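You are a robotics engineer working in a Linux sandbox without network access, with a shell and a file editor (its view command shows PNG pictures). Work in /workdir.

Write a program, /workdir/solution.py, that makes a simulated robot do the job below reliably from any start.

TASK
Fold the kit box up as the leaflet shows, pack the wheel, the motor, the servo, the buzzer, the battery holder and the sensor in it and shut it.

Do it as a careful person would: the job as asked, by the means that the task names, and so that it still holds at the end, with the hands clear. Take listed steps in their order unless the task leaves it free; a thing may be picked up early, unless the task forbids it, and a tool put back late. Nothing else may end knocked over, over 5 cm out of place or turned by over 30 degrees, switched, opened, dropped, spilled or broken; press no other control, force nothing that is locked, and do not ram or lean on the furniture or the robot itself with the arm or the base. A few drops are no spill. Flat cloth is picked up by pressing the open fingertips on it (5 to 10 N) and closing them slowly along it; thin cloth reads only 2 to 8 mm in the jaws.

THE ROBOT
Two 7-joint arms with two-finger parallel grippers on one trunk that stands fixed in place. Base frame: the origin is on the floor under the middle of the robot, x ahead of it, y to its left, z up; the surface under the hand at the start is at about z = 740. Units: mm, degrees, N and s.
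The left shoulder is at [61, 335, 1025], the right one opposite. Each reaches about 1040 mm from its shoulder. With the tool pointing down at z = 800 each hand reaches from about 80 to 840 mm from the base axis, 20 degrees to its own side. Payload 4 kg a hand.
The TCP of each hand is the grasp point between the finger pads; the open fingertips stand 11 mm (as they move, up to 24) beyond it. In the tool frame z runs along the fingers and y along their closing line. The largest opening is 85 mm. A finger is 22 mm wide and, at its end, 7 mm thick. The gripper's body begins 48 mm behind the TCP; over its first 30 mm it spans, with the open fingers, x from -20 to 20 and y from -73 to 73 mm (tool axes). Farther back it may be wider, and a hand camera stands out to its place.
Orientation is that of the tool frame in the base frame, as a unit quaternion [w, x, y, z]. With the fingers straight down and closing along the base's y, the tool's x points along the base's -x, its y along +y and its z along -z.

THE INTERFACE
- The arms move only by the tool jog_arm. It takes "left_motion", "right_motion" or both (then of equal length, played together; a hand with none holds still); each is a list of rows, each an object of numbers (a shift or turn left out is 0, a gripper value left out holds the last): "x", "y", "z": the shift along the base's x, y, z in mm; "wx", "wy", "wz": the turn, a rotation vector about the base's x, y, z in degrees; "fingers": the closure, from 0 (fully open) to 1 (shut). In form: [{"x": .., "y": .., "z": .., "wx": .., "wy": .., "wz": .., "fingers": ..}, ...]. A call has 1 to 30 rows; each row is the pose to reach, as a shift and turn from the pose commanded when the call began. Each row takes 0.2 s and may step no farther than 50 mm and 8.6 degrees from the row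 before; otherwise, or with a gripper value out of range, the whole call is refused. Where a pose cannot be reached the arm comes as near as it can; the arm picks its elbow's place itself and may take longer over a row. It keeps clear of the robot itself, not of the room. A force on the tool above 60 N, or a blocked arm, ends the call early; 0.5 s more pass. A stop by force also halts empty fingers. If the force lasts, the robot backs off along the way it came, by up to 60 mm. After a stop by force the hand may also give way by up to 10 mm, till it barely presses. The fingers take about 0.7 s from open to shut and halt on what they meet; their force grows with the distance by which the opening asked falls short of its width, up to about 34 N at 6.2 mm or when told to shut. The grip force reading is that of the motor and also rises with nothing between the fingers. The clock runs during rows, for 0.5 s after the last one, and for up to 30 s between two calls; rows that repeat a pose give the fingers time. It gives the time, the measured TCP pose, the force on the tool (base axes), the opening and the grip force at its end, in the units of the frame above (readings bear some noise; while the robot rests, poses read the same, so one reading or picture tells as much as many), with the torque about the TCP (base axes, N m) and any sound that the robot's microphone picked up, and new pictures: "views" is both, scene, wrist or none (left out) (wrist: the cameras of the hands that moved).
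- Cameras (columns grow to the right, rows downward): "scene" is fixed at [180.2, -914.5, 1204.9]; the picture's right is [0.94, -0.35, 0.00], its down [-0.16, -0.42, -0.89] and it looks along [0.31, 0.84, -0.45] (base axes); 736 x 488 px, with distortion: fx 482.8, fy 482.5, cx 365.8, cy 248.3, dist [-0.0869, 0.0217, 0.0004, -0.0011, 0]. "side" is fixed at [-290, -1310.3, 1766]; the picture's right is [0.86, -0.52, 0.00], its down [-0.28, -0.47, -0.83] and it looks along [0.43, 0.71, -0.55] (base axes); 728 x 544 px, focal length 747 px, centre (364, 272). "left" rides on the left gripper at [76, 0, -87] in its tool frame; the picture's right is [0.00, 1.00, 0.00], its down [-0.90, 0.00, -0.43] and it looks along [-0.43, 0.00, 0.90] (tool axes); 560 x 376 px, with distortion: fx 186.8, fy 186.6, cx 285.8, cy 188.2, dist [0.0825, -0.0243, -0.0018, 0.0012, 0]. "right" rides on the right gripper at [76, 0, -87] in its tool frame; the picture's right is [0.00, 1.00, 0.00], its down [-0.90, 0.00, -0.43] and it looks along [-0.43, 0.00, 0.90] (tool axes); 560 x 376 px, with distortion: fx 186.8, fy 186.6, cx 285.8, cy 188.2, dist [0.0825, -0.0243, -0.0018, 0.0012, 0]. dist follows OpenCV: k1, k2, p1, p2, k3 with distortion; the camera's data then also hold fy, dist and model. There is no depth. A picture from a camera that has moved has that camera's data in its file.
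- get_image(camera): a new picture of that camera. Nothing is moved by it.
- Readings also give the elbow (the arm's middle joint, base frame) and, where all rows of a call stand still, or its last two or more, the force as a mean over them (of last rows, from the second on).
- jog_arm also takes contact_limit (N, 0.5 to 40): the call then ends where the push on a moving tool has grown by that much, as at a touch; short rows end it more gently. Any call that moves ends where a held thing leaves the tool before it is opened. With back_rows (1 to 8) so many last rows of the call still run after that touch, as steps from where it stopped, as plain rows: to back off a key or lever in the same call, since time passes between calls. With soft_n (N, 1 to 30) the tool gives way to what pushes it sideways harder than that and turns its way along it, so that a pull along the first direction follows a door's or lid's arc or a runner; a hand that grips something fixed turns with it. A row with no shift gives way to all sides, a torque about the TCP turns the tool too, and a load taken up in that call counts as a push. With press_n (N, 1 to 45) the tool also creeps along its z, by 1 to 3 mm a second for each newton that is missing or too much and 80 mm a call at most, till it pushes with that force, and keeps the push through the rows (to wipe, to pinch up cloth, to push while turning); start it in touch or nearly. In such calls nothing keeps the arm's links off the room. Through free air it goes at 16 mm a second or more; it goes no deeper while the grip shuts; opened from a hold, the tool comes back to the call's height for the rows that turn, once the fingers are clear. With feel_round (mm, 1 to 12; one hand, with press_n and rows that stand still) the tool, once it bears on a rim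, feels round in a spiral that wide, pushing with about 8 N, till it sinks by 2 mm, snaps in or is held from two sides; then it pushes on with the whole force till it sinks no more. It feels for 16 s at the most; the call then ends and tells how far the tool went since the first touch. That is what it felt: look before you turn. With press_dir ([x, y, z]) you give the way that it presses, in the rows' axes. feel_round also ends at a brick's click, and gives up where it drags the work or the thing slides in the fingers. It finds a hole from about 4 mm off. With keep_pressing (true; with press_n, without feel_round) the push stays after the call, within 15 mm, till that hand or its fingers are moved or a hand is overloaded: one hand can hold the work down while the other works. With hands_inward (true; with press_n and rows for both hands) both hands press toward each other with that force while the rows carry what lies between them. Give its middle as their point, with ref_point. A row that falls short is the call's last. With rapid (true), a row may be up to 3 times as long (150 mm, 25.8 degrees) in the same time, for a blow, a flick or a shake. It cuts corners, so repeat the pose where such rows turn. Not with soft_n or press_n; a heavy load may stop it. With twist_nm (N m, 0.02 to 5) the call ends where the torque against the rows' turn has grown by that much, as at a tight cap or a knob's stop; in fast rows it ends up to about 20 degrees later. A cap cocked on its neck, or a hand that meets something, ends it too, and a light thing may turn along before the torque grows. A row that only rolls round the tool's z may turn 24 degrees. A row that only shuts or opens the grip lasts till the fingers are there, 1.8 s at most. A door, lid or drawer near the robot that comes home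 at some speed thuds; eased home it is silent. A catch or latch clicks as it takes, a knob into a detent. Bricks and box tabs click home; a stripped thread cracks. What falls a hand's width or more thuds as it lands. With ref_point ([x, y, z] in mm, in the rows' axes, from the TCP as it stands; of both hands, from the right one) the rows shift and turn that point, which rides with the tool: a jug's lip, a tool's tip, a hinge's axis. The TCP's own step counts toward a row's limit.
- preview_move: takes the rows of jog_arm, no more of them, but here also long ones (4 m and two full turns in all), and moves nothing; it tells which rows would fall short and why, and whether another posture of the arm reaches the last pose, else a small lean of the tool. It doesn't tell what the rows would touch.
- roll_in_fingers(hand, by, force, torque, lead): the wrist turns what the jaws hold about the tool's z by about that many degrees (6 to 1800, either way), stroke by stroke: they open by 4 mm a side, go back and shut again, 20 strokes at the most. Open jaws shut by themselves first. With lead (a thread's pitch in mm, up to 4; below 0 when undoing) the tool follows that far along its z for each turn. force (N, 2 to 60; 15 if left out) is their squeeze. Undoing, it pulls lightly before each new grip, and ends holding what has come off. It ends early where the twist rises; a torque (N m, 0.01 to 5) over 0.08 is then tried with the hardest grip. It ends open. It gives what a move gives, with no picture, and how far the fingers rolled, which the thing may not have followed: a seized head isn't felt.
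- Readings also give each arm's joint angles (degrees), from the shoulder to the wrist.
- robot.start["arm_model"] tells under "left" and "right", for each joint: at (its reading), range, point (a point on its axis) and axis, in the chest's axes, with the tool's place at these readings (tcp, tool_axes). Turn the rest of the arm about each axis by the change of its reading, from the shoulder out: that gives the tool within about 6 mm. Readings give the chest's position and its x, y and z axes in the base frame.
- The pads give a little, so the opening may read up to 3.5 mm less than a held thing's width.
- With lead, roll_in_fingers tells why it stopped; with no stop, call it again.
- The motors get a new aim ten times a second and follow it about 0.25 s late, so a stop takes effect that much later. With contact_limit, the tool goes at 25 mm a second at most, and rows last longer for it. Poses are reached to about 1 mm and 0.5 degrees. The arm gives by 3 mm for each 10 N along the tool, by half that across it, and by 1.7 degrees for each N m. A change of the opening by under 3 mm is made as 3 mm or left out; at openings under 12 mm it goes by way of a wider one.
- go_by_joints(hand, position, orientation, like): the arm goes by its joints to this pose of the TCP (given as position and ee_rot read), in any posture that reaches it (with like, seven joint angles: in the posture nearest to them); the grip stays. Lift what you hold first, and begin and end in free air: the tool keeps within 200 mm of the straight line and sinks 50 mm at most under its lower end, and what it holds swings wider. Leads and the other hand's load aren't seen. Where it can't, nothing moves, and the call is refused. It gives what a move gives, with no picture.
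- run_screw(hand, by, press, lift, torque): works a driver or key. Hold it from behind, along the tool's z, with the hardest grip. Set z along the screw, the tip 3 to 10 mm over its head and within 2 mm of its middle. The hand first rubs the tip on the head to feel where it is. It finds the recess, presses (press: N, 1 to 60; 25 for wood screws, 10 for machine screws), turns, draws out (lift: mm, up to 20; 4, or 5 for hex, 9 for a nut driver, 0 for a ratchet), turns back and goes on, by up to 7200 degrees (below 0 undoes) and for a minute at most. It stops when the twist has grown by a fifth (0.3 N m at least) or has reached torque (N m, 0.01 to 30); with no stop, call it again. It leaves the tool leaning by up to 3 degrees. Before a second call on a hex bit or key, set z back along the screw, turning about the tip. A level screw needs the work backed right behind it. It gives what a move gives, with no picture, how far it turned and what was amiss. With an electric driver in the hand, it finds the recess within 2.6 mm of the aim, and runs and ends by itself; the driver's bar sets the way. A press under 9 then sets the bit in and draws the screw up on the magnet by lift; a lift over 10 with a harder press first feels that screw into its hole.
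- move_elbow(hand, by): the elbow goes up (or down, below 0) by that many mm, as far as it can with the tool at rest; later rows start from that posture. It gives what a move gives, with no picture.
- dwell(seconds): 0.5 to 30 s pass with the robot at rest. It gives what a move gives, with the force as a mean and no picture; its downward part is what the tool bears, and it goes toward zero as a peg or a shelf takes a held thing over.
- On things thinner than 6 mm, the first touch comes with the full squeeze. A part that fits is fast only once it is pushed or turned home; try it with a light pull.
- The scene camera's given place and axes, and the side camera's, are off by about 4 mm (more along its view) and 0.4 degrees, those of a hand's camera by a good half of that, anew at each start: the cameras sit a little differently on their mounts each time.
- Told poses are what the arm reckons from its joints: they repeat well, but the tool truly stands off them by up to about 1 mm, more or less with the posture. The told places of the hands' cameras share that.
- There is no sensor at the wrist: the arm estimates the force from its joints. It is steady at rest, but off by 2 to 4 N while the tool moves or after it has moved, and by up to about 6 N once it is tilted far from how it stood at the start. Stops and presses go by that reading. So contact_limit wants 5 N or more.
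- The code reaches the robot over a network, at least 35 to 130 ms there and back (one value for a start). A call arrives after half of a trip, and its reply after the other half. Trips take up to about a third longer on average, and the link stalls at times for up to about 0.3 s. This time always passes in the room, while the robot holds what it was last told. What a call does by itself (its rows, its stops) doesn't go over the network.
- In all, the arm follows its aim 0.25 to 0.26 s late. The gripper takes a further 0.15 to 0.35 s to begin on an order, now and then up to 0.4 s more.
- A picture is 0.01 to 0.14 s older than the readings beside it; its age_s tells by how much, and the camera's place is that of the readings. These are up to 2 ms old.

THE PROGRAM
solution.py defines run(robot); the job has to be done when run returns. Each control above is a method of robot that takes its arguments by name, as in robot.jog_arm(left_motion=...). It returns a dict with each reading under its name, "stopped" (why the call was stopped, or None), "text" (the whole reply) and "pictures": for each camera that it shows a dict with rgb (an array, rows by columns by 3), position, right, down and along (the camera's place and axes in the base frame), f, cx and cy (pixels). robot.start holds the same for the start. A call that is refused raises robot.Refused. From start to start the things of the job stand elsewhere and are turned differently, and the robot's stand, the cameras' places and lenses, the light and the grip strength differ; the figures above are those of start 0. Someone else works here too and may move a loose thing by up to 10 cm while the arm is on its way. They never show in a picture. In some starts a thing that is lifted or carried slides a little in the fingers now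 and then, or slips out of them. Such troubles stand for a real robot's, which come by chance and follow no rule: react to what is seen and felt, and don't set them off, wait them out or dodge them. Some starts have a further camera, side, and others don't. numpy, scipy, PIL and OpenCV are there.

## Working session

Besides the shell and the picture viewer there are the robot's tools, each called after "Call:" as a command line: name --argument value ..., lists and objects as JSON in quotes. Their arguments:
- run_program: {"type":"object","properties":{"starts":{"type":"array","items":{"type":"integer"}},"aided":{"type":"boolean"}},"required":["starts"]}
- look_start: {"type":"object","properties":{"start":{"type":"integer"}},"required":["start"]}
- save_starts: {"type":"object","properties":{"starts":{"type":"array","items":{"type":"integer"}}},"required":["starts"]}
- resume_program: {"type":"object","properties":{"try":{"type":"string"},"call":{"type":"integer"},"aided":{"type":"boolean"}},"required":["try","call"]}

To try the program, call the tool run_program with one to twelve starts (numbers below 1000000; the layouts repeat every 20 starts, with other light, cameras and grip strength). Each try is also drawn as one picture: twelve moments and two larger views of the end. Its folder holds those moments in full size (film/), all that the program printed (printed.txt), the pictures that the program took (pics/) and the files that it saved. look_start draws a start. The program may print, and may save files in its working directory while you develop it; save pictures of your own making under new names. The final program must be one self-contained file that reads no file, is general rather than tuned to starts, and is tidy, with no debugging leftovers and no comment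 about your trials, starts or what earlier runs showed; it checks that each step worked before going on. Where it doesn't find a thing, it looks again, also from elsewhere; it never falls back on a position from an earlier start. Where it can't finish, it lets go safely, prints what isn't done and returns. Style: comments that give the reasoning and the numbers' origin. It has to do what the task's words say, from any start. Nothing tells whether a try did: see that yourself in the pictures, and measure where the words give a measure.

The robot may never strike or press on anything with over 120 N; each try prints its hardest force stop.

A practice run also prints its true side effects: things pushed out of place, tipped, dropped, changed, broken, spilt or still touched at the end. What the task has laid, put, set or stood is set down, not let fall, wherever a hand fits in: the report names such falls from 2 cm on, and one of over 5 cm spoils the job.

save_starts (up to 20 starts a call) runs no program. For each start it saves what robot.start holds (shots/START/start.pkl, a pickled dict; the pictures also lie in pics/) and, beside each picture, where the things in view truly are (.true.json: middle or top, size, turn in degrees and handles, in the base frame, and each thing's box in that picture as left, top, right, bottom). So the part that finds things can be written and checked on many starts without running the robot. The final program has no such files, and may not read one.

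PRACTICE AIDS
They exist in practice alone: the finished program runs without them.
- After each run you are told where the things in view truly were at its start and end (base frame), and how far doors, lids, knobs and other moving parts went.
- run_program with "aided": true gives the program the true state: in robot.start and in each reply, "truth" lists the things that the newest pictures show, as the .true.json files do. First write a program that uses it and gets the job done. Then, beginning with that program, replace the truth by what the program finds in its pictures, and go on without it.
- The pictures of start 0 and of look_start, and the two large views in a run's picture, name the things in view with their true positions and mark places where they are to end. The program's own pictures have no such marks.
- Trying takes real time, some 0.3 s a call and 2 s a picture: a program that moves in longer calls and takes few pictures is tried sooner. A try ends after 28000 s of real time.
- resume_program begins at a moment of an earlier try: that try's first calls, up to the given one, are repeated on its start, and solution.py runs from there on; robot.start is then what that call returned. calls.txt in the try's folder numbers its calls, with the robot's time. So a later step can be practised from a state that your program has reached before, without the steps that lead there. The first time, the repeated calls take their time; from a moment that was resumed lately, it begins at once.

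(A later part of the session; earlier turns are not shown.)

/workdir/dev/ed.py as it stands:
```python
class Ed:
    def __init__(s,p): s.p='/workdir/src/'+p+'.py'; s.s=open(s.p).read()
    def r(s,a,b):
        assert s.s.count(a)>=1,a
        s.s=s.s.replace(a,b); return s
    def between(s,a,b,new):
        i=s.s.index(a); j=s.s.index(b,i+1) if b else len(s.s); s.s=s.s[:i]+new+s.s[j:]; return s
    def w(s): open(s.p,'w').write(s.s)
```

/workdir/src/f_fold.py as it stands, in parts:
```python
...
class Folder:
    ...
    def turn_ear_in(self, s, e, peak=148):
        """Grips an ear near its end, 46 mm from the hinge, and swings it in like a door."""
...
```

```bash
cd /workdir && cat src/e_arm.py; cat dev/dbg.py; cat mkd
```

```text
# ---------------------------------------------------------------------------- the hands

OPEN = 85.0  # the widest opening
PAD = 11.0  # half a finger's width


class Mishap(Exception):
    """A move was refused or ended by a force; with freed hands, the step may be tried again."""


class Pose:
    """The TCP's place, the tool's axes and the opening of the fingers."""

    def __init__(self, position, axes, gap):
        self.position, self.axes, self.gap = position, axes, gap

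    def shifted(self, shift):
        return Pose(self.position + shift, self.axes, self.gap)

    def raised(self, height):
        return self.shifted(height * EZ)

    def backed(self, way):
        return self.shifted(-way * self.axes[:, 2])

    def opened(self, gap):
        return Pose(self.position, self.axes, gap)

    def on(self, box):
        """This pose of the box frame, in the base frame."""
        return Pose(box.origin + box.axes @ self.position, box.axes @ self.axes, self.gap)


def tip_depth(gap):
    """How far the fingertips stand beyond the TCP: they swing on 57 mm links as they close."""
    return 24.2 - 57.15 * (cos(5.8) - np.sqrt(1 - (gap / 2 / 57.15 - sin(5.8)) ** 2))


def tips(point, axes, gap=0.0, x=0.0, y=0.0):
    """The pose that puts the spot (x, y) of the plane of the fingertips at a point."""
    return Pose(point - axes @ vec(x, y, tip_depth(gap)), axes, gap)


def down(azimuth, tilt=0.0):
    """Tool axes pointing down, the camera towards `azimuth`, then tilted to point towards +Y."""
    return turn(EX, tilt) @ turn(EZ, azimuth) @ np.diag([1.0, -1, -1])


def axes_from(y, z):
    return np.column_stack([np.cross(y, z), y, z])


class Kinematics:
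    """An arm's joints, from the model that the robot gives at the start."""

    def __init__(self, start, side):
        model = start["arm_model"][side]
        chest, origin = np.array(start["chest axes"]).T, vec(*start["chest position"])
        self.zero, self.limits = vec(*model["at"]), np.array(model["range"], float)
        self.points = np.array(model["point"]) @ chest.T + origin
        self.axes = unit(np.array(model["axis"]) @ chest.T)
        self.tcp = chest @ model["tcp"] + origin
        self.tool = Rotation.from_matrix(chest @ np.array(model["tool_axes"]).T).as_matrix()

    def forward(self, joints):
        """The TCP's place and axes, and a point on each joint's axis with that axis."""
        r, t, points, axes = np.eye(3), np.zeros(3), [], []
        for point, axis, angle in zip(self.points, self.axes, joints - self.zero):
            points.append(r @ point + t)
            axes.append(r @ axis)
            step = turn(axis, angle)
            r, t = r @ step, t + r @ (point - step @ point)
        return r @ self.tcp + t, r @ self.tool, np.array(points), np.array(axes)

    def posture(self, pose):
        """Joints for a pose with the elbow up, and how many degrees they keep from their ends."""
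        joints = vec(30, 40, 0, 90, 0, 50, 0)
        for count in range(80):
            position, tool, points, axes = self.forward(joints)
            # 300 mm, about a link's length, counts as much as a radian.
            miss = np.r_[(pose.position - position) / 300,
                         np.radians(to_rotvec(pose.axes @ tool.T))]
            slope = np.vstack([np.cross(axes, position - points).T / 300, axes.T])
            inverse = slope.T @ np.linalg.inv(slope @ slope.T + 1e-4 * np.eye(6))
            elbow_up = -0.3 * np.radians(joints[2]) * np.eye(7)[2] * (count < 60)
            step = inverse @ miss + (np.eye(7) - inverse @ slope) @ elbow_up
            joints = wrap(joints + np.degrees(step) * min(1, 0.3 / (abs(step).max() + 1e-9)))
            if abs(step).max() < 1e-4:
                break
        room = min((joints - self.limits[:, 0]).min(), (self.limits[:, 1] - joints).min())
        return joints, room if np.linalg.norm(miss) < 0.01 else -180.0


class Arms:
    """Moves both hands through poses of the base frame, and keeps their newest readings."""

    def __init__(self, robot):
        self.robot, self.reading, self.clicks = robot, robot.start, 0
        self.kinematics = {side: Kinematics(robot.start, side) for side in HANDS}
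        self.aim = {side: self.pose(side) for side in HANDS}
        self.holding = {}  # the force of each hand that holds the box down

    def pose(self, side):
        w, x, y, z = self.reading[side + "_ee_rot"]
        return Pose(vec(*self.reading[side + "_position"]),
                    Rotation.from_quat([x, y, z, w]).as_matrix(), self.gap(side))

    def gap(self, side):
        return float(self.reading[side + "_finger_gap"])

    def force(self, side):
        return vec(*self.reading[side + "_ft_force"])

    def call(self, control, **arguments):
        try:
            self.reading = control(**arguments)
        except self.robot.Refused as refusal:
            raise Mishap(str(refusal)) from refusal
        self.clicks += str(self.reading.get("heard")).count("click")

    def take_stock(self, side):
        """Rows count from the robot's own aim, which stops and presses shift: start afresh."""
        self.aim[side] = self.pose(side).opened(self.aim[side].gap)

    def move(self, paths, step=45.0, twist=8.0, **options):
        """Plays a list of poses for each hand in `paths`; returns why it stopped, or None.

        A row takes 0.2 s, so `step` and `twist` set the speed; the robot allows 50 and 8.6.
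        """
        rows = {side: [] for side in paths}
        for goals in zip(*paths.values()):
            starts = [(rows[side] or [self.aim[side]])[-1] for side in paths]
            legs = [(b.position - a.position, to_rotvec(b.axes @ a.axes.T))
                    for a, b in zip(starts, goals)]
            count = 1 + int(max(max(np.linalg.norm(shift) / step, np.linalg.norm(spin) / twist)
                                for shift, spin in legs))
            for side, a, b, (shift, spin) in zip(paths, starts, goals, legs):
                rows[side] += [Pose(a.position + shift * k, from_rotvec(spin * k) @ a.axes, b.gap)
                               for k in np.arange(1, count + 1) / count]
        while any(rows.values()):
            stopped = self.jog({side: rows[side][:30] for side in rows}, options)
            if stopped and "contact_limit" in options:
                return stopped
            if stopped and "held thing left" in stopped:
                # A panel that slides off the fingers reads as a lost load: go on from that row.
                done = int(re.search(r"row (\d+)", stopped).group(1)) - 1
                return self.move({side: rows[side][done:] for side in rows}, step, twist, **options)
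            if stopped:
                raise Mishap(stopped)
            rows = {side: rows[side][30:] for side in rows}
        return None

    def jog(self, batch, options):
        motions = {}
        for side, poses in batch.items():
            aim = self.aim[side]
            motions[side + "_motion"] = [dict(zip(
                ("x", "y", "z", "wx", "wy", "wz", "fingers"),
                map(float, (*(p.position - aim.position), *to_rotvec(p.axes @ aim.axes.T),
                            np.clip(1 - p.gap / OPEN, 0, 1))))) for p in poses]
        self.call(self.robot.jog_arm, **motions, **options)
        for side, poses in batch.items():
            self.aim[side] = poses[-1]
            short = any(key.startswith(side + " hand out of reach") for key in self.reading)
            if self.reading["stopped"] or short:
                self.take_stock(side)
        return self.reading["stopped"]

    def travel(self, side, pose):
        """Goes through free air by the joints, so that each step begins in a known posture."""
        joints, _ = self.kinematics[side].posture(pose)
        x, y, z, w = map(float, Rotation.from_matrix(pose.axes).as_quat())
        self.call(self.robot.go_by_joints, hand=side, position=pose.position.tolist(),
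                  orientation=[w, x, y, z], like=joints.tolist())
        self.take_stock(side)
        if self.reading["stopped"]:
            raise Mishap(self.reading["stopped"])
        self.move({side: [pose]})

    def wait(self, seconds):
        self.call(self.robot.dwell, seconds=seconds)

    def hold(self, side, force, sideways=(0, 0, 0)):
        """Presses straight down with the fingers, from just above, and keeps pressing."""
        press = dict(press_n=force, keep_pressing=True, press_dir=[0, 0, -1])
        self.holding[side] = force
        self.move({side: [self.aim[side]] * 6}, **press)
        self.ease(side, sideways)

    def ease(self, side, sideways):
        """A tilted tool gives sideways as it presses; shifts it till only `sideways` is felt."""
        press = dict(press_n=self.holding[side], keep_pressing=True, press_dir=[0, 0, -1])
        for _ in range(2):
            # The arm gives about 0.55 mm a newton; a little less keeps this from overshooting.
            shift = 0.45 * (self.force(side) - sideways) * vec(1, 1, 0)
            self.move({side: [self.aim[side].shifted(shift)] * 3}, **press)

    def slide(self, goals):
        """Presses lightly on the card, from just above, draws it along to the goals and lifts off.

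        The pads hold better than the table does; under a hard press the card would judder.
        """
        press = dict(press_n=12, press_dir=[0, 0, -1])
        self.move({side: [self.aim[side]] * 8 for side in goals}, keep_pressing=True, **press)
        self.move({side: [goal] * 2 for side, goal in goals.items()}, step=8, twist=1.5, **press)
        self.move({side: [goal.raised(12), goal.raised(30)] for side, goal in goals.items()})
        for side in goals:
            self.take_stock(side)

    def let_go(self, side, height):
        """Lifts a holding hand, undoing the sideways shift as the load falls: else it drags."""
        spring = 0.6 * self.holding.pop(side)  # how far the arm has given, at 0.6 mm a newton
        aim = self.aim[side]
        shift = (self.pose(side).position - aim.position) * vec(1, 1, 0)
        self.move({side: [aim.raised(spring / 2).shifted(shift * 0.25),
                          aim.raised(spring).shifted(shift * 0.75),
                          aim.raised(spring + 8).shifted(shift)]})
        self.take_stock(side)
        if height:
            self.lift(side, height)

    def lift(self, side, height):
        self.move({side: [self.aim[side].raised(height)]})

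    def feel_down(self, side, pose, limit):
        """Lowers the hand to a pose or a touch; returns how far above the pose it ends."""
        self.move({side: [pose]}, step=4, contact_limit=limit)
        return self.pose(side).position[2] - pose.position[2]

    def holds_part(self, side):
        """No part is thinner than 17 mm, and card no thicker than 10."""
        return self.aim[side].gap == 0 and self.gap(side) > 14

    def free(self, side):
        """Sets down what the hand holds, opens it a little and draws it back along the fingers."""
        if side in self.holding:
            self.let_go(side, 0)
        self.take_stock(side)
        if self.holds_part(side):
            self.feel_down(side, self.aim[side].raised(-100), 6)
        loose = self.aim[side].opened(min(self.gap(side) + 12, OPEN))
        self.move({side: [loose]})
        self.move({side: [loose.backed(80)]}, step=15)

    def view(self, camera):
        return View(camera, self.robot.get_image(camera=camera)["pictures"][camera])




import pickle, base64, time, traceback
LOG=None
def log(*a):
    global LOG
    if LOG is None: LOG=open('log.txt','w',buffering=1)
    LOG.write(' '.join(map(str,a))+'\n')
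SH={'left side':('side',1),'right side':('side',-1),'left front ear':('ear',1,1),'right front ear':('ear',-1,1),'left back ear':('ear',1,-1),'right back ear':('ear',-1,-1),'front wall':'front','wall top':'top','inner wall':'inner','back wall':'back','lid':'lid','left lid wing':('wing',1),'right lid wing':('wing',-1),'lid flap':'flap'}
def short(k): return k if isinstance(k,str) else k[0]+''.join('+' if x>0 else '-' for x in k[1:])
class Spy:
    def __init__(s,robot,n=0): s.r=robot; s.start=robot.start; s.Refused=robot.Refused; s.n=n; s.T={}; s.things={}; s.peak=0; s.elbow=0; s.t=0; s.verbose=0
    def __getattr__(s,name):
        def call(**k):
            try: r=getattr(s.r,name)(**k)
            except s.r.Refused as e: s.n+=1; log('  REFUSED',s.n,name,str(e)[:200]); raise
            s.n+=1; s.t=r.get('t',s.t)
            t=r.get('truth') or []
            if isinstance(t,dict): t=t.get('things',t)
            for x in t:
                s.things[x['name']]=x
                if x['name']=='kit box': s.T.update(x=x['centre'][0],y=x['centre'][1],yaw=wrap(x['yaw']-180))
                elif x['name'][8:] in SH: s.T[SH[x['name'][8:]]]=x['now']
            known=('hardest press','taken','stops so far','left_','right_','chest','truth','text','pictures','stopped','left joints allow','right joints allow')
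            for key,v in r.items():
                if key!='t' and not key.startswith(known): log('  NOTE',s.n,key[:50],':',str(v)[:130])
            if r.get('stopped'): log('  STOP',s.n,r['stopped'][:110])
            if name!='get_image':
                F={h:np.linalg.norm(r[h+'_ft_force']) for h in HANDS if h not in s.job.arms.holding}
                s.peak=max([s.peak,*F.values()]); s.elbow=max(s.elbow,r['left_elbow'][1])
                if s.verbose:
                    old=s.__dict__.get('vT',{}); s.verbose=0
                    for c in CAMS:
                        try: p=s.get_image(camera=c)['pictures'][c]; cv2.imwrite(f'v{s.n}_{c}.png',np.asarray(p['rgb'])[...,::-1])
                        except s.r.Refused: pass
                    s.verbose=1; s.vT={**old,**s.T}
                    log('   ',s.n,name[:3],f"e{r['left_elbow'][1]:.0f}",*[f"{h[0]}{np.round(r[h+'_ft_force']).astype(int).tolist()}g{r[h+'_finger_gap']:.0f}".replace(', ',',') for h in HANDS],*[f"{short(h)}={v:.0f}" for h,v in s.vT.items() if abs(v-old.get(h,999))>1])
            return r
        return call
def state(j): return {k:v for k,v in vars(j).items() if k not in('arms','box','seen','felt')}|dict(clicks=j.arms.clicks,box=j.box and j.box.values,aim={h:vars(p) for h,p in j.arms.aim.items()},holding=dict(j.arms.holding),kin={h:vars(k) for h,k in j.arms.kinematics.items()})
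def restore(robot,blob):
    d=pickle.loads(base64.b64decode(blob)); j=Job.__new__(Job); a=j.arms=Arms.__new__(Arms)
    a.robot,a.reading,a.clicks=robot,robot.start,d.pop('clicks',2); a.aim={h:Pose(**p) for h,p in d.pop('aim').items()}; a.holding=d.pop('holding'); a.kinematics={}
    for h,k in d.pop('kin').items(): a.kinematics[h]=Kinematics.__new__(Kinematics); vars(a.kinematics[h]).update(k)
    j.box=Box(0,0,0).changed(d.pop('box')); j.seen={}; j.felt={}; vars(j).update(d); return j
_look=Job.look
def look(j,views,*hinges,**kw):
    r=j.arms.robot; before=dict(j.box.values); out=_look(j,views,*hinges,**kw); T=dict(r.T)
    if kw: return out
    r.T.clear()
    with open('looks.pkl','ab') as f: pickle.dump(dict(n=r.n,step=r.step,before=before,after=j.box.values,T=T,hinges=hinges,kw=kw,mounts=j.mounts,views=[(v.camera,{k:(cv2.imencode('.png',np.asarray(x))[1] if k=='rgb' else x) for k,x in v.picture.items()}) for v in views]),f)
    b=j.box; d=vec(*[b[k]-before[k] for k in('x','y','yaw')]).round(1)
    log(f"  look {r.n} {b['x']:.0f},{b['y']:.0f},{b['yaw']:.1f} d{d.tolist()}",f"err{vec(*[b[k]-T[k] for k in('x','y','yaw')]).round(1).tolist()}" if 'x' in T else '',f"q{out:.2f}",*[f"{short(h)}={b[h]:.0f}"+(f"/{T[h]:.0f}" if h in T else '') for h in hinges],*[f"({short(h)} {T[h]:.0f})" for h in HINGES if h in T and h not in hinges and abs(T[h]-b[h])>3])
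    return out
Job.look=look
_spot=spot_part
def spot_part(part,view,mount,middle,reach,box):
    r=SPY; s=_spot(part,view,mount,middle,reach,box); t=r.things.get(part.name)
    with open('parts.pkl','ab') as f: pickle.dump(dict(n=r.n,name=part.name,middle=middle,reach=reach,box=box.values,things=dict(r.things),mount=mount,pic={k:(cv2.imencode('.png',np.asarray(x))[1] if k=='rgb' else x) for k,x in view.picture.items()}),f)
    e=''
    if t and s.merit>0: e=f"err{((s.place-t['centre'][:2])@turn(EZ,t['yaw'])[:2,:2]).round(1).tolist()},{wrap(s.yaw-t['yaw'],72 if part.name=='wheel' else 180):.0f} z{t['foot_top_z'][0]-TABLE:.0f} tilt{t['tilt']}"
    if s.merit>0 and s.ground==FLOOR: e+=f" in box {box.local(s.place).round().tolist()}"
    log(f"  see {r.n} {part.name[:3]} r{reach}",f"{s.merit:.2f} {s.place.round().tolist()} g{s.ground[0]:.0f}" if s.merit>0 else f"NONE {s.merit:.2f} {t and (t['centre'],t['tilt'])}",e)
    return s
_holds=Arms.holds_part
def holds(a,side):
    g=a.gap(side)
    if abs(g-a.__dict__.get('_g',0))>.5: log(f"  gap {a.robot.n} {g}")
    a._g=g; return _holds(a,side)
Arms.holds_part=holds
_feel=Arms.feel_down
def feel_down(a,side,pose,limit):
    h=_feel(a,side,pose,limit)
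    if not(-1.5<h<(1.5 if limit==8 else 5)): log(f"  short {a.robot.n} {h:.1f} limit {limit}")
    return h
Arms.feel_down=feel_down
_of=outline_found
def outline_found(box,view,mount,panels):
    q=_of(box,view,mount,panels); log(f"  outline {SPY.n} {panels} {q:.2f}",{k:round(SPY.T.get(k,-1)) for k in('back','lid','flap')})
    with open('shut.pkl','ab') as f: pickle.dump((box.values,mount,view.picture),f)
    return q
def print(*a): log('  PRINT',*a)
NAMES='find aim room far near ear+- ear-- ear++ ear-+ frontup crease roll back shift wing+ wing- flap pack-bat pack-whe pack-ser pack-mot pack-buz pack-sen all shut'.split()
def steps(j):
    def checked(check):
        def f():
            ok=check()
            if not ok: log('  CHECK FAILED',j.arms.robot.n)
            return ok
        return f
    S=list(j.steps()); assert len(S)==len(NAMES)
    return [(n,partial(j.do,n,a,checked(c))) for n,(_,a,c) in zip(NAMES,S)]
CAMS=('scene','side'); FROM=None; RESUME=None; UNTIL=None; VERBOSE=()
def run(robot):
    global SPY; SPY=spy=Spy(robot,RESUME[1] if RESUME else 0); j=restore(spy,RESUME[2]) if RESUME else Job(spy); spy.job=j; S={}; t0=time.time()
    todo=steps(j)
    if RESUME: todo=todo[[n for n,_ in todo].index(FROM or RESUME[0]):]
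    try:
        for name,f in todo:
            S[name]=(spy.n,base64.b64encode(pickle.dumps(state(j))).decode()); pickle.dump(S,open('states.pkl','wb'))
            if name==UNTIL: break
            spy.step=name; spy.peak=0; spy.elbow=0; spy.verbose=name in VERBOSE; n0=spy.n; log(f'# {name} call {n0} t={spy.t:.0f} real {time.time()-t0:.0f}'); out=f()
            if spy.elbow>340: log('  elbow',spy.elbow)
            if spy.peak>25: log('  peak',round(spy.peak))
        log('# finished',spy.n,spy.t,round(time.time()-t0))
    except GiveUp as e: log('FAIL',e); j.free_hands()
    except Exception: log('FAIL',traceback.format_exc()[-600:])
_fe=Job.feel_edge
def feel_edge(j,side,rake,edge):
    b=j.box; _fe(j,side,rake,edge); log(f"  touch {SPY.n} {(j.box.origin-b.origin)@(b.axes@rake.out):.1f} F{np.linalg.norm(j.arms.force(side)[:2]):.0f}")
Job.feel_edge=feel_edge
#!/bin/bash
# mkd [until] [verbose steps] [run_dir step]
cd /workdir; cat src/[a-z]_*.py dev/dbg.py > solution.py
echo "UNTIL='$1'; VERBOSE='$2'.split(',')" >> solution.py
if [ -n "$3" ]; then python3 - "$3" "$4" >> solution.py <<'P'
import pickle,sys
n,b=pickle.load(open(f'runs/{sys.argv[1]}/states.pkl','rb'))[sys.argv[2]]
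print(f"RESUME=({sys.argv[2]!r},{n},{b!r})"); print('resume at call',n,file=sys.stderr)
P
fi
python3 -m py_compile solution.py
```

```bash
cd /workdir && sed -n 368,400p src/f_fold.py; ls runs | tail -20; for r in runs/085* runs/086*; do echo $r; cat $r/log.txt; done
```

```text
        self.expect({("ear", s, -1): -12, ("ear", s, 1): -12})

    def turn_ear_in(self, s, e, peak=148):
        """Grips an ear near its end, 46 mm from the hinge, and swings it in like a door."""
        def grip(angle, gap):
            way = vec(-s * sin(angle), e * cos(angle), 0)
            azimuth = 90 * e + s * e * angle + (180 if s > 0 else 0)
            return tips(vec(s * 97, e * 88, 22) + 46 * way, down(azimuth), gap)
        side, now = "left" if e > 0 else "right", self.box["ear", s, e]
        self.hold_floor(*(HOLD_AT_BACK if e > 0 else HOLD_AT_FRONT))
        self.travel(side, grip(now, 50).raised(80))
        self.move(side, grip(now, 50))
        self.move(side, grip(now, 0))
        self.move(side, *(grip(angle, 0) for angle in np.linspace(now, peak, 9)))
        self.arms.wait(SET_TIME)
        rest = rest_angle(peak)
        self.move(side, *(grip(angle, 0) for angle in np.linspace(peak, rest, 4)))
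        self.move(side, grip(rest, 25))
        self.move(side, grip(rest, 25).raised(90))

    # ---- steps 4 to 6: the front wall and its roll

    def raise_front(self):
        """Lifts the front strip by its edge, and then presses its wall against the ears."""
        self.hold_floor(*HOLD_AT_BACK)
        rake = Rake(vec(0, 0, 0), EY, EX)
        self.travel("left", rake.at(FRONT_EDGE + 7, 110))
        self.get_under("left", rake, FRONT_EDGE, 5, 12)
        # Leaning, the fingers carry the edge with a light push; a hard one would buckle the strip.
        self.move("left", *(rake.under(FLOOR_Y, FRONT_EDGE, *row) for row in (
            (10, 15, 12, 4), (16, 25, 14, 3), (25, 25, 16, 3), (40, 25, 18, 3), (55, 25, 20, 3))),
            rake.at(110, 62, 25), rake.at(97, 42, 25), rake.at(92, 40, 25), step=8)
        self.arms.wait(SET_TIME)
082_start23
082_start24
082_start25
082_start28
083_start26
083_start27
083_start29
083_start30
083_start31
083_start32
083_start33
083_start34
083_start35
083_start36
083_start37
083_start38
084_start32
084_start37
085_start32
086_start37
runs/085_start32
  look 211 415,-139,-2.9 d[-0.7, -0.4, -0.1] err[-0.8, 0.3, 0.1] q0.86 (top 90) (inner 90) (ear-- 86) (ear+- 86)
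  look 220 416,-140,-3.0 d[0.9, -1.2, -0.1] err[0.1, -0.9, 0.0] q0.96 (top 90) (inner 89) (ear-- 86) (ear+- 86)
  touch 226 -0.4 F7
236 back 3 None lid 4.4 flap 0.1 box [416.0, -137.0, 742.0] 0 [[1, -3, -2], [-3, 4, 30]]
239 back 6 None lid 6.3 flap 0.3 box [416.0, -137.0, 742.0] 0 [[2, -2, -1], [-3, 3, 30]]
242 back 11 None lid 11.6 flap 1.7 box [416.0, -137.0, 742.0] 0 [[0, -4, 1], [-3, 3, 29]]
245 back 20 None lid 20.4 flap 2.8 box [416.0, -137.0, 744.0] 2 [[0, -1, 1], [-3, 4, 30]]
248 back 25 None lid 33.6 flap 2.9 box [416.0, -137.0, 746.0] 3 [[0, 2, -1], [-3, 6, 30]]
251 back 29 None lid 44.0 flap 2.8 box [416.0, -137.0, 747.0] 3 [[0, 2, 0], [-3, 6, 30]]
254 back 22 None lid 57.8 flap 2.1 box [416.0, -137.0, 743.0] 1 [[0, 1, 1], [-3, 4, 28]]
257 back 13 None lid 68.3 flap 1.1 box [416.0, -137.0, 742.0] 0 [[1, 0, 1], [-4, 4, 30]]
260 back 11 10.2 lid 73.2 flap None box [416.0, -137.0, 741.0] 0 [[2, 0, 3], [-3, 4, 30]]
263 back 26 21.5 lid 80.2 flap None box [416.0, -137.0, 745.0] 2 [[2, -2, 0], [-3, 6, 30]]
266 back 37 34.5 lid 90.8 flap None box [416.0, -137.0, 743.0] 1 [[0, 0, -1], [-3, 4, 30]]
269 back 35 33.4 lid 107.9 flap 1.0 box [416.0, -137.0, 742.0] 0 [[2, 2, -1], [-3, 3, 30]]
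272 back 34 31.8 lid 117.5 flap 1.0 box [416.0, -137.0, 741.0] 0 [[0, 0, 1], [-3, 4, 30]]
276 back 24 21.4 lid 117.8 flap 1.0 box [416.0, -137.0, 741.0] 0 [[0, 1, 0], [-3, 4, 30]]
279 back 23 20.6 lid 98.3 flap 1.0 box [416.0, -137.0, 742.0] 0 [[2, 3, -1], [-3, 4, 30]]
282 back 16 None lid 75.4 flap 1.0 box [416.0, -137.0, 741.0] 0 [[1, 2, 1], [-3, 4, 31]]
285 back None None lid None flap 1.0 box [416.0, -137.0, 741.0] 0 [[0, 0, 0], [-3, 4, 30]]
  look 288 415,-138,-3.6 d[0.0, 0.1, -0.0] err[-0.5, -1.3, 0.4] q0.95 back=14/21 lid=63/75 (ear-- 85) (ear+- 86)
stands False
runs/086_start37
  look 212 451,-134,-1.3 d[-1.5, -1.5, 0.1] err[-0.6, -1.8, -0.3] q0.83 (top 90) (inner 90) (ear-- 85) (ear+- 86)
  look 221 454,-133,-1.5 d[2.4, 0.7, -0.2] err[1.8, -0.1, -0.5] q0.98 (top 91) (inner 88) (ear-- 85) (ear+- 86)
  touch 227 -0.6 F8
237 back 3 None lid 4.5 flap 0.1 ears [None, None] box [453.0, -131.0, 741.0] 0 [[0, -5, -2], [-2, 4, 30]]
240 back 5 None lid 6.6 flap 0.2 ears [None, None] box [453.0, -131.0, 741.0] 0 [[-1, -4, -2], [-2, 3, 30]]
243 back 11 None lid 11.9 flap 2.0 ears [None, None] box [453.0, -131.0, 741.0] 0 [[2, -4, 0], [-2, 3, 29]]
246 back 20 None lid 19.2 flap 2.9 ears [None, None] box [453.0, -131.0, 742.0] 1 [[0, 0, -3], [-2, 4, 30]]
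249 back 30 None lid 24.7 flap 2.9 ears [None, None] box [453.0, -131.0, 742.0] 0 [[0, -2, -2], [-2, 4, 30]]
252 back 42 None lid 29.2 flap 2.8 ears [None, None] box [453.0, -131.0, 742.0] 0 [[-1, -2, -2], [-2, 4, 31]]
255 back 57 None lid 29.2 flap 2.7 ears [None, None] box [453.0, -131.0, 742.0] 0 [[2, -2, -3], [-2, 3, 30]]
258 back 67 None lid 29.0 flap 2.6 ears [None, 88.0] box [453.0, -131.0, 741.0] 0 [[0, -1, -1], [-2, 3, 30]]
261 back 80 79.6 lid 27.9 flap 2.3 ears [None, None] box [453.0, -131.0, 741.0] 0 [[1, -1, 0], [-2, 3, 30]]
264 back 91 90.5 lid 29.4 flap 1.3 ears [None, 90.0] box [453.0, -131.0, 742.0] 0 [[0, -3, -1], [-3, 3, 31]]
267 back 91 90.5 lid 44.3 flap 1.1 ears [90.0, None] box [453.0, -131.0, 741.0] 0 [[2, 0, -1], [-2, 3, 30]]
270 back 91 90.4 lid 57.3 flap -2.7 ears [89.9, None] box [453.0, -131.0, 741.0] 0 [[2, 0, 2], [-2, 3, 30]]
274 back 90 88.7 lid 46.7 flap -1.2 ears [89.5, None] box [452.0, -131.0, 741.0] 0 [[1, 0, 0], [-2, 3, 30]]
277 back 80 79.4 lid 43.2 flap -1.2 ears [None, 88.9] box [452.0, -131.0, 741.0] 0 [[1, 0, -1], [-2, 3, 30]]
280 back 71 None lid 39.7 flap -0.9 ears [None, 88.3] box [452.0, -131.0, 741.0] 0 [[0, 0, -1], [-2, 3, 30]]
283 back 62 None lid 36.1 flap -0.9 ears [None, 87.7] box [452.0, -131.0, 741.0] 0 [[0, 1, 0], [-2, 2, 29]]
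286 back 55 None lid 33.0 flap -0.9 ears [None, None] box [452.0, -131.0, 741.0] 0 [[1, 1, -1], [-2, 3, 30]]
289 back 47 None lid 29.7 flap -0.9 ears [None, None] box [452.0, -131.0, 741.0] 0 [[0, 2, -4], [-2, 3, 30]]
292 back 45 None lid 28.8 flap -0.9 ears [None, None] box [452.0, -131.0, 741.0] 0 [[1, -1, 0], [-2, 3, 30]]
295 back 45 None lid 28.8 flap -0.9 ears [86.6, 86.2] box [452.0, -131.0, 741.0] 0 [[-1, 1, -2], [-2, 3, 30]]
  look 299 454,-131,-1.7 d[0.0, 0.0, 0.0] err[1.6, 0.1, 0.3] q0.84 back=43/44 lid=29/29 (ear-- 86) (ear+- 87)
stands True
```

```bash
cd /workdir && python3 - <<'E'
import sys; sys.path.insert(0,'dev')
from ed import Ed
e=Ed('f_fold')
e.r('def turn_ear_in(self, s, e, peak=148):','def turn_ear_in(self, s, e, peak=157):')
e.r('ear near its end, 46 mm from','ear near its end, 50 mm from')
e.r('22) + 46 * way','22) + 50 * way')
e.w()
E
./mkd shift '' 084_start32 'ear+-'; grep -n "ear\|#" runs/084_start32/log.txt | head -40
```

```text
1:# find call 0 t=0 real 0
2:# aim call 10 t=24 real 14
5:# room call 20 t=52 real 28
7:# far call 33 t=73 real 41
11:  look 61 378,-137,-1.5 d[0.0, -0.0, -0.0] err[0.3, -1.1, -0.5] q0.91 side+=89/89 (ear+- -30) (ear++ -30)
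12:# near call 61 t=129 real 85
13:  look 69 416,-140,-4.0 d[-17.6, -3.4, -2.5] err[-0.8, -0.5, -0.0] q0.72 (ear+- -30) (ear++ -30)
14:  look 78 417,-142,-4.2 d[1.0, -1.3, -0.2] err[0.2, -0.8, -0.2] q0.91 (ear++ -30)
17:  look 95 420,-141,-3.4 d[0.0, 0.0, 0.0] err[1.7, -1.2, -0.4] q0.88 side-=85/86 (ear++ -30)
18:# ear+- call 95 t=198 real 141
19:  look 107 419,-141,-3.2 d[-0.0, 0.0, 0.0] err[0.8, -1.1, -0.2] q0.95 ear+-=86/86 (ear++ -30)
20:# ear-- call 107 t=226 real 170
21:  look 119 418,-141,-3.0 d[-0.0, -0.0, 0.0] err[0.0, -1.2, -0.0] q0.94 ear--=88/86 (ear++ -30)
22:# ear++ call 119 t=264 real 206
23:  look 126 417,-140,-3.0 d[-1.0, 1.7, 0.1] err[0.0, -0.5, 0.0] q0.96 (ear++ -30)
25:  look 147 416,-138,-2.9 d[-0.0, -0.0, -0.0] err[-1.0, 0.5, 0.1] q0.69 ear++=85/85
26:# ear-+ call 147 t=313 real 248
27:  look 159 415,-139,-3.0 d[-0.0, 0.0, -0.0] err[-1.7, 0.3, 0.0] q0.68 ear-+=87/86
28:# frontup call 159 t=352 real 284
30:  look 171 417,-139,-3.0 d[-0.0, 0.0, 0.0] err[-0.2, 0.1, -0.0] q0.68 front=50/49 (ear++ 90)
32:# crease call 171 t=380 real 312
34:# roll call 183 t=407 real 339
36:  NOTE 199 heard : click, click
37:  look 204 416,-138,-2.8 d[-0.0, -0.0, -0.0] err[-1.1, -0.3, 0.2] q0.77 front=81/90 top=96/90 inner=85/90 (ear-- 86) (ear+- 86)
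38:# back call 204 t=447 real 373
39:    207 jog e194 l[-1,2,1]g85 r[1,3,0]g0 x=416 y=-139 yaw=-3 back=0 ear+-=86 ear--=86 side+=90 side-=90 top=90 inner=90 front=90
45:  look 223 415,-139,-2.9 d[-0.5, -0.9, -0.0] err[-0.6, -0.2, 0.1] q0.87 (top 90) (inner 90) (ear-- 86) (ear+- 86)
54:  look 248 416,-140,-3.1 d[1.0, -0.6, -0.2] err[0.4, -0.8, -0.1] q0.95 (ear-- 86) (ear+- 86)
70:  look 291 416,-139,-3.5 d[0.0, 0.1, -0.0] err[-0.0, -0.6, 0.5] q0.96 back=11 lid=68/125 (ear-- 86) (ear+- 86)
79:  look 310 414,-137,-3.7 d[-1.6, 1.9, -0.1] err[-0.6, 0.4, 0.3] q0.90 (ear-- 86) (ear+- 86)
88:  look 335 415,-138,-3.9 d[0.9, -1.5, -0.2] err[0.2, -2.1, 0.1] q0.84 (lid 66) (ear-- 86) (ear+- 86)
104:  look 378 414,-137,-4.4 d[0.0, 0.0, -0.0] err[-0.1, -0.9, -0.4] q0.96 back=10/9 lid=64/66 (ear-- 86) (ear+- 86)
113:  look 397 413,-135,-4.6 d[-1.1, 1.9, -0.2] err[-0.2, -0.0, 0.4] q0.88 (ear-- 86) (ear+- 86)
120:    418 go_ e235 l[-1,1,31]g86 r[3,0,3]g86 lid=53 flap=85 ear-+=90
122:  look 422 413,-135,-4.6 d[0.0, 0.0, 0.0] err[-0.2, -0.0, 0.4] q0.30 (lid 53) (flap 84) (ear-- 86) (ear+- 86)
138:  look 465 412,-135,-5.3 d[-0.4, -0.1, -0.7] err[-0.6, -0.2, -0.3] q0.74 back=3 lid=46/46 (flap 46) (ear-- 86) (ear+- 86)resume at call 95
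```

Call:
resume_program --try "084_start32" --call 95 --aided true

```text
start 32: the program ran to its end; ended at 505 s after 139 calls; force stops 0; side effects: kit box front is still touched; kit box roll is still touched; picture: runs/087_start32/film.png
truly, at the start (base frame, mm): kit box middle [398.0, -117.0, 741.0], turned 180.0 degrees; wheel middle [494.0, 358.0, 758.0], turned -68.0 degrees; kit box inside top [398.0, -119.0, 743.0], turned 180.0 degrees; motor middle [409.0, 323.0, 760.0], turned 24.0 degrees; servo middle [438.0, 249.0, 759.0], turned 19.0 degrees; buzzer middle [524.0, 280.0, 758.0], turned 17.0 degrees; battery holder middle [319.0, 288.0, 758.0], turned 20.0 degrees; sensor middle [349.0, 213.0, 758.0], turned 25.0 degrees; kit box front wall middle [398.0, 1.0, 741.0], turned to -0.0 degrees (shut 90.0, open 0.0); kit box left front ear middle [521.0, 0.0, 741.0], turned to -0.0 degrees (shut 90.0, open 0.0); kit box left side middle [522.0, -117.0, 741.0], turned to 0.0 degrees (shut 90.0, open 0.0); kit box wall top middle [399.0, 31.0, 741.0], turned to -0.0 degrees (shut 90.0, open 0.0); kit box inner wall middle [399.0, 60.0, 741.0], turned to -0.0 degrees (shut 90.0, open 0.0); box leaflet middle [702.0, -98.0, 873.0], turned -80.0 degrees; goods board middle [416.0, 283.0, 744.0], turned -68.0 degrees; kit box right front ear middle [275.0, 0.0, 741.0], turned to -0.0 degrees (shut 90.0, open 0.0)
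truly, at the end (base frame, mm): kit box middle [416.0, -137.0, 741.0], turned 177.0 degrees; wheel middle [494.0, 358.0, 758.0], turned -68.0 degrees; kit box inside top [416.0, -139.0, 743.0], turned 177.0 degrees; motor middle [409.0, 323.0, 760.0], turned 24.0 degrees; servo middle [438.0, 249.0, 759.0], turned 19.0 degrees; buzzer middle [524.0, 280.0, 758.0], turned 17.0 degrees; battery holder middle [319.0, 288.0, 758.0], turned 20.0 degrees; sensor middle [349.0, 213.0, 758.0], turned 25.0 degrees; kit box wall top middle [421.0, -50.0, 794.0], turned to 93.9 degrees (shut 90.0, open 0.0); kit box front wall middle [421.0, -46.0, 768.0], turned to 90.4 degrees (shut 90.0, open 0.0); kit box inner wall middle [421.0, -53.0, 768.0], turned to 85.3 degrees (shut 90.0, open 0.0); kit box right front ear middle [354.0, -46.0, 768.0], turned to 90.0 degrees (shut 90.0, open 0.0); kit box left front ear middle [488.0, -53.0, 768.0], turned to 90.0 degrees (shut 90.0, open 0.0); kit box lid flap middle [405.0, -331.0, 962.0], turned to 0.5 degrees (shut 90.0, open 0.0); kit box right side middle [320.0, -132.0, 768.0], turned to 89.7 degrees (shut 90.0, open 0.0); kit box left side middle [513.0, -143.0, 768.0], turned to 90.1 degrees (shut 90.0, open 0.0)
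truly, parts that move: kit box front wall turns from 90 (shut) to 0 (open) degrees: -0 at the start, -0 to 90.5 on the way, 90.4 at the end; kit box left front ear turns from 90 (shut) to 0 (open) degrees: -0 at the start, -61.1 to 157.8 on the way, 90 at the end; kit box left side turns from 90 (shut) to 0 (open) degrees: 0 at the start, 0 to 155.7 on the way, 90.1 at the end; kit box wall top turns from 90 (shut) to 0 (open) degrees: -0 at the start, -0 to 98.5 on the way, 93.9 at the end; kit box inner wall turns from 90 (shut) to 0 (open) degrees: -0 at the start, -0.3 to 108.9 on the way, 85.3 at the end; kit box right front ear turns from 90 (shut) to 0 (open) degrees: -0 at the start, -34 to 157.2 on the way, 90 at the end; kit box back wall turns from 90 (shut) to 0 (open) degrees: -0 at the start, -0 to 0.4 on the way, 0.2 at the end; kit box right side turns from 90 (shut) to 0 (open) degrees: 0 at the start, 0 to 148.3 on the way, 89.7 at the end
```

```bash
cd /workdir && cat runs/087_start32/log.txt
```

```text
# ear+- call 95 t=0 real 0
  look 107 418,-141,-3.1 d[-0.0, -0.0, 0.0] err[0.4, -1.2, -0.1] q0.94 ear+-=91/91 (ear++ -30)
# ear-- call 107 t=226 real 26
  look 119 418,-141,-3.1 d[-0.0, 0.0, 0.0] err[-0.2, -1.0, -0.1] q0.92 ear--=93/91 (ear++ -30)
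# ear++ call 119 t=264 real 61
  look 126 417,-140,-3.0 d[-1.1, 1.4, 0.1] err[0.7, -0.6, -0.0] q0.93 (ear++ -30)
  look 135 416,-139,-2.9 d[-0.5, 0.5, 0.1] err[0.2, -0.2, 0.1] q0.65
  look 147 417,-139,-2.9 d[0.0, 0.0, 0.0] err[-0.5, 0.3, 0.1] q0.66 ear++=91/92
# ear-+ call 147 t=313 real 103
  look 159 415,-139,-3.2 d[-0.0, 0.0, 0.0] err[-2.0, -0.1, -0.2] q0.60 ear-+=93/91
# frontup call 159 t=351 real 139
  touch 163 1.0 F10
  look 171 416,-139,-3.1 d[-0.0, -0.0, 0.0] err[-1.3, -0.1, -0.1] q0.70 front=49/48
  elbow 352.0
# crease call 171 t=380 real 168
  look 183 416,-139,-3.0 d[-0.0, 0.0, 0.0] err[-1.1, -0.1, 0.0] q0.79 front=30/30 top=55/54
# roll call 183 t=407 real 195
  NOTE 198 heard : click, click
  look 203 416,-139,-3.0 d[-0.0, -0.0, -0.0] err[-1.1, 0.4, -0.0] q0.78 front=81/90 top=95/90 inner=85/89
# back call 203 t=447 real 233
  look 210 416,-139,-3.0 d[-0.1, -0.9, -0.0] err[-0.3, -0.5, -0.0] q0.95 (top 90) (inner 89)
  look 219 417,-140,-3.2 d[1.0, -0.6, -0.1] err[0.7, -1.0, -0.2] q0.93
  touch 223 -0.5 F7
  look 234 416,-138,-3.2 d[-0.0, -0.0, 0.0] err[-0.1, -1.3, -0.2] q0.98 back=44 lid=27/56
# finished 234 505.1 280
```

```bash
cd /workdir && python3 - <<'E'
import sys; sys.path.insert(0,'dev')
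from ed import Ed
e=Ed('f_fold')
e.r('peak=157):','peak=156):')
e.r('''        """Grips an ear near its end, 50 mm from the hinge, and swings it in like a door."""
''','''        """Grips an ear near its end, 50 mm from the hinge, and swings it in like a door.

        It has to rest square: 3 degrees less and it overhangs the end wall's hinge, so that its
        lower edge jams that wall as it rises.
        """
''')
e.r('''# So a panel that is to stand square is bent to some 150 degrees.''','''# So a panel that is to stand square is bent to some 155 degrees.''')
e.r('''    return 0.65 * (peak - 12)''','''    return 0.64 * (peak - 12)''')
e.r('''about 0.65 (peak - 12)''','''about 0.64 (peak - 12)''')
e.w()
e=Ed('g_run')
e.r('{("ear", s, e): 86}','{("ear", s, e): 90}')
e.w()
E
grep -n "86" src/f_fold.py src/f_pack.py src/g_run.py src/c_see.py src/d_parts.py; cat src/f_pack.py
```

```text
src/f_fold.py:466:                self.move("left", tips(vec(x, 86, 75), down(0)))
src/f_fold.py:467:                self.move("left", *[tips(vec(x, 86, z), down(0))
src/f_fold.py:469:                self.move("left", tips(vec(x, 86, 75), down(0)))
src/g_run.py:22:                   seen_from("right", {("side", s): 86}))
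# ---------------------------------------------------------------------------- packing

# The folded walls, seen from above.
WALLS = [block(-98, -95, -90, 93), block(95, 98, -90, 93), block(-98, 98, 84, 93),
         block(-98, 98, -93, -87)]
# Places in front of the left arm to look for parts from, each with the camera's azimuth.
LOOKOUTS = [(515, 260, 0), (455, 60, 0), (600, 280, -90), (370, 280, -90), (455, -120, 0)]
WAYS = disc(1, step=5).T


def clearance(shapes, places, obstacles):
    """How far convex shapes, set at each place, keep from convex obstacles; below 0 they meet."""
    room, reach = np.full(places.shape[:-1], np.inf), places @ WAYS
    for shape in shapes:
        for obstacle in obstacles:
            gaps = (obstacle @ WAYS).min(0) - (shape @ WAYS).max(0) - reach
            room = np.minimum(room, gaps.max(-1))
    return room


def finger_room(gap, yaw, places, others):
    """A finger is 13 mm thick at the parts' height, and 31 mm at the walls' top."""
    def prints(thickness):
        return [turned(block(-PAD, PAD, s * gap / 2, s * (gap / 2 + thickness)), yaw)
                for s in (-1, 1)]
    return np.minimum(clearance(prints(13), places, others), clearance(prints(31), places, WALLS))


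class Packer(Folder):
    """Packs the parts with the left hand, on whose side they lie."""

    def __init__(self, robot):
        super().__init__(robot)
        self.seen = {}  # each part's newest sighting
        self.felt = {}  # where the hand has felt parts come to rest on the box's floor

    def view_of(self, place, azimuth, height):
        """A picture with the place in its middle: the camera looks back at the tool's axis."""
        self.arms.travel("left", tips(vec(*place, TABLE + height), down(azimuth), OPEN))
        return self.arms.view("left")

    def spot(self, part, view, middle, reach):
        """Notes where a part lies, or forgets its place if it isn't to be seen."""
        self.seen[part] = spot_part(part, view, self.mounts["left"], middle, reach, self.box)
        if self.seen[part].merit < 0:
            del self.seen[part]

    def look_in_box(self, parts):
        view = self.view_of(self.box.placed(0, -35), 90, 150)
        self.look([view])
        for part in parts:
            self.spot(part, view, self.box.placed(0, 0), 100)

    def search(self, part):
        """Looks from one place after another till the part is seen, noting others on the way."""
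        for x, y, azimuth in LOOKOUTS:
            if part not in self.seen:
                view = self.view_of(vec(x, y), azimuth, 220)
                for other in [other for other in PARTS if other not in self.seen]:
                    self.spot(other, view, vec(x, y), 280)
        if part not in self.seen:
            if part not in self.felt:
                raise GiveUp(f"the {part.name} isn't to be seen")
            self.seen[part] = self.felt[part]

    def neighbours(self, part):
        """The other parts' outlines in the box frame."""
        return [self.box.local(seen.outline)
                for other, seen in self.seen.items() if other is not part]

    def grip_room(self, part, grip):
        seen = self.seen[part]
        return finger_room(part.grips[grip] + 16, seen.yaw + grip - self.box["yaw"],
                           self.box.local(seen.place), self.neighbours(part))

    def free_place(self, part, grip):
        """The place nearest a part's slot with room for it and the fingers, and the hand's turn."""
        places, others = np.mgrid[-70:71, -64:61].reshape(2, -1).T, self.neighbours(part)
        later = [vec(*other.slot[:2]) + turned(other.outline, other.slot[2])
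                 for other in PARTS[PARTS.index(part) + 1:]]
        choices = []
        for yaw in (0, 90):
            body = [turned(part.outline, yaw - grip)]
            # The lid's wings and flap need 9 mm along the walls.
            room = np.min([finger_room(part.grips[grip] + 8, yaw, places, others),
                           clearance(body, places, others), clearance(body, places, WALLS) - 9], 0)
            # A part is seen and set down to about 2 mm; less room than that costs dear.
            cost = (np.linalg.norm(places - part.slot[:2], axis=1) + 10 * np.maximum(2 - room, 0)
                    + 3 * np.maximum(2 - clearance(body, places, later), 0))
            choices.append((cost.min(), *places[cost.argmin()], yaw))
        return min(choices)[1:]

    def hand_poses(self, part, grip):
        """The poses to take a part and to set it down in, as upright as the arm allows."""
        seen, width = self.seen[part], part.grips[grip]
        x, y, yaw = self.free_place(part, grip)
        goal = self.box.placed(x, y)

        def pose(place, ground, azimuth, lean, roll):
            # The fingertips stay 2.5 mm off the ground, however the tool leans.
            z = TABLE + ground[0] + 2.5 + PAD * abs(sin(lean)) + width / 2 * abs(sin(roll))
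            return tips(vec(*place, z), down(azimuth) @ turn(EY, lean) @ turn(EX, roll), width)

        def rating(pair):
            (a, room_a), (b, room_b) = map(self.arms.kinematics["left"].posture, pair)
            # The wrist can't pass its end, so the turn on the way has to be the short one.
            wrist = abs(a[6] - b[6])
            return min(room_a, room_b, 15) - 0.02 * wrist - 100 * (wrist > 150)

        def preference(pair):
            # The room's wall may stand as near as y = 480: the camera is best kept away from it.
            camera = pair[0].position + 76 * pair[0].axes[:, 0]
            return rating(pair) - 0.3 * max(camera[1] - 420, 0)
        for lean, roll in ((0, 0), (8, 0), (-8, 0), (0, 6), (0, -6),
                           (16, 0), (-16, 0), (0, 12), (0, -12)):
            best = max(((pose(seen.place, seen.ground, seen.yaw + grip + first, lean, roll),
                         pose(goal, FLOOR, self.box["yaw"] + yaw + second, lean, 0))
                        for first in (0, 180) for second in (0, 180)), key=preference)
            if rating(best) > 0:
                return best
        raise GiveUp(f"the {part.name} is out of reach")

    def pick_up(self, part, balked):
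        """Returns the pose to set the part down in, or None if it isn't in the fingers.

        `balked` lists the places and grips that have failed, so that another grip is tried there.
        """
        def best_grip():
            place = self.seen[part].place
            return max(part.grips, key=lambda grip: min(self.grip_room(part, grip), 3) - 8 * sum(
                grip == old and np.linalg.norm(place - there) < 8 for there, old in balked))
        arms, before = self.arms, self.seen[part]
        take, _ = self.hand_poses(part, best_grip())
        # Near the box the fingertips have to pass over its 57 mm walls.
        above = 75 if (abs(self.box.local(before.place)) < 170).all() else 55
        arms.travel("left", take.opened(OPEN).raised(above))
        # It may have been moved meanwhile, and from here it is seen much better.
        self.spot(part, arms.view("left"), before.place, 120)
        if part not in self.seen or np.linalg.norm(self.seen[part].place - before.place) > 20:
            print(f"The {part.name} isn't where it was seen.")
            return None
        grip = best_grip()
        take, put = self.hand_poses(part, grip)
        wide = take.opened(min(take.gap + np.clip(16 + self.grip_room(part, grip), 10, 20), OPEN))
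        arms.travel("left", wide.raised(above - 15))
        short = arms.feel_down("left", wide, 8)
        # The board's edge may stop a finger up to 9 mm short; anything higher is a part or a wall.
        if short < 10:
            take = take.raised(short + 5 if short > 2 else 0).opened(0)
            arms.move({"left": [take]})
            arms.move({"left": [take.raised(35)]}, step=12)
            if arms.holds_part("left"):
                return put
        print(f"The grip on the {part.name} has failed.")
        arms.move({"left": [wide.raised(above)]})
        balked.append((self.seen[part].place, grip))
        return None

    def put_in(self, part, put):
        """Carries a part low up to the box, lifts it over the wall and sets it down.

        Returns whether it has stayed in the fingers all the way.
        """
        arms, put, start = self.arms, put.opened(0), self.arms.aim["left"]
        here = self.box.local(start.position[:2])
        # At 155 mm from the box's middle, the hand may turn without touching the walls.
        before = start if abs(here).max() < 155 else Pose(
            vec(*self.box.placed(*here * 155 / abs(here).max()), start.position[2]), put.axes, 0)
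        over = put.raised(68)  # 14 mm above the walls, as a part may sag in the fingers
        path = [before, before.raised(over.position[2] - before.position[2]), over]
        for pose in path:
            arms.move({"left": [pose]}, step=30)
            if not arms.holds_part("left"):
                return False
        short = arms.feel_down("left", put.raised(-4), 6)
        if not arms.holds_part("left"):
            return False
        if short > 30:
            # Higher than any part: the box isn't where it was.  The part goes back meanwhile.
            arms.move({"left": path[::-1] + [start]}, step=30)
            arms.feel_down("left", start.raised(-45), 6)
        else:
            yaw = self.seen[part].yaw + to_rotvec(put.axes @ start.axes.T)[2]
            self.felt[part] = Sighting(part, 1, put.position[:2], yaw, FLOOR)
        free = arms.aim["left"].opened(arms.gap("left") + 9)
        arms.move({"left": [free]})
        arms.move({"left": [free.raised(20), free.raised(80)]}, step=20)
        return True

    def lies_packed(self, part):
        """In the box, and 6 mm or more from its walls."""
        seen = self.seen.get(part)
        return bool(seen and seen.ground is FLOOR
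                    and clearance([self.box.local(seen.outline)], np.zeros(2), WALLS) > 6)

    def fell_in(self, part):
        """A part that fell into the box is to be set down properly, if the fingers reach it."""
        return part not in self.felt and max(self.grip_room(part, grip) for grip in part.grips) > 0

    def pack(self, part):
        """A part that is moved or slips out on the way is sought and taken again."""
        if self.arms.holding:
            # The folding is over: both hands make way.
            self.travel("right", behind_lid(240))
            self.release()
        balked = []
        for attempt in range(6):
            self.search(part)
            if self.lies_packed(part) and not (attempt < 4 and self.fell_in(part)):
                return
            put = self.pick_up(part, balked)
            if put:
                self.felt.pop(part, None)
                if not self.put_in(part, put):
                    print(f"The {part.name} has slipped out of the fingers.")
                self.arms.lift("left", 60)
                self.look_in_box([part])

    def pack_strays(self):
        """Takes stock of the box, and fetches back what has left it."""
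        self.look_in_box(PARTS)
        for part in PARTS:
            self.pack(part)
```

```bash
cd /workdir && ./mk src/[a-z]_*.py && awk 'length>100' solution.py | wc -l && wc -l solution.py && python3 -m pyflakes solution.py 2>&1 | head; cp solution.py dev/final_088.py
```

```text
0
1845 solution.py
python3.13: No module named pyflakes
```

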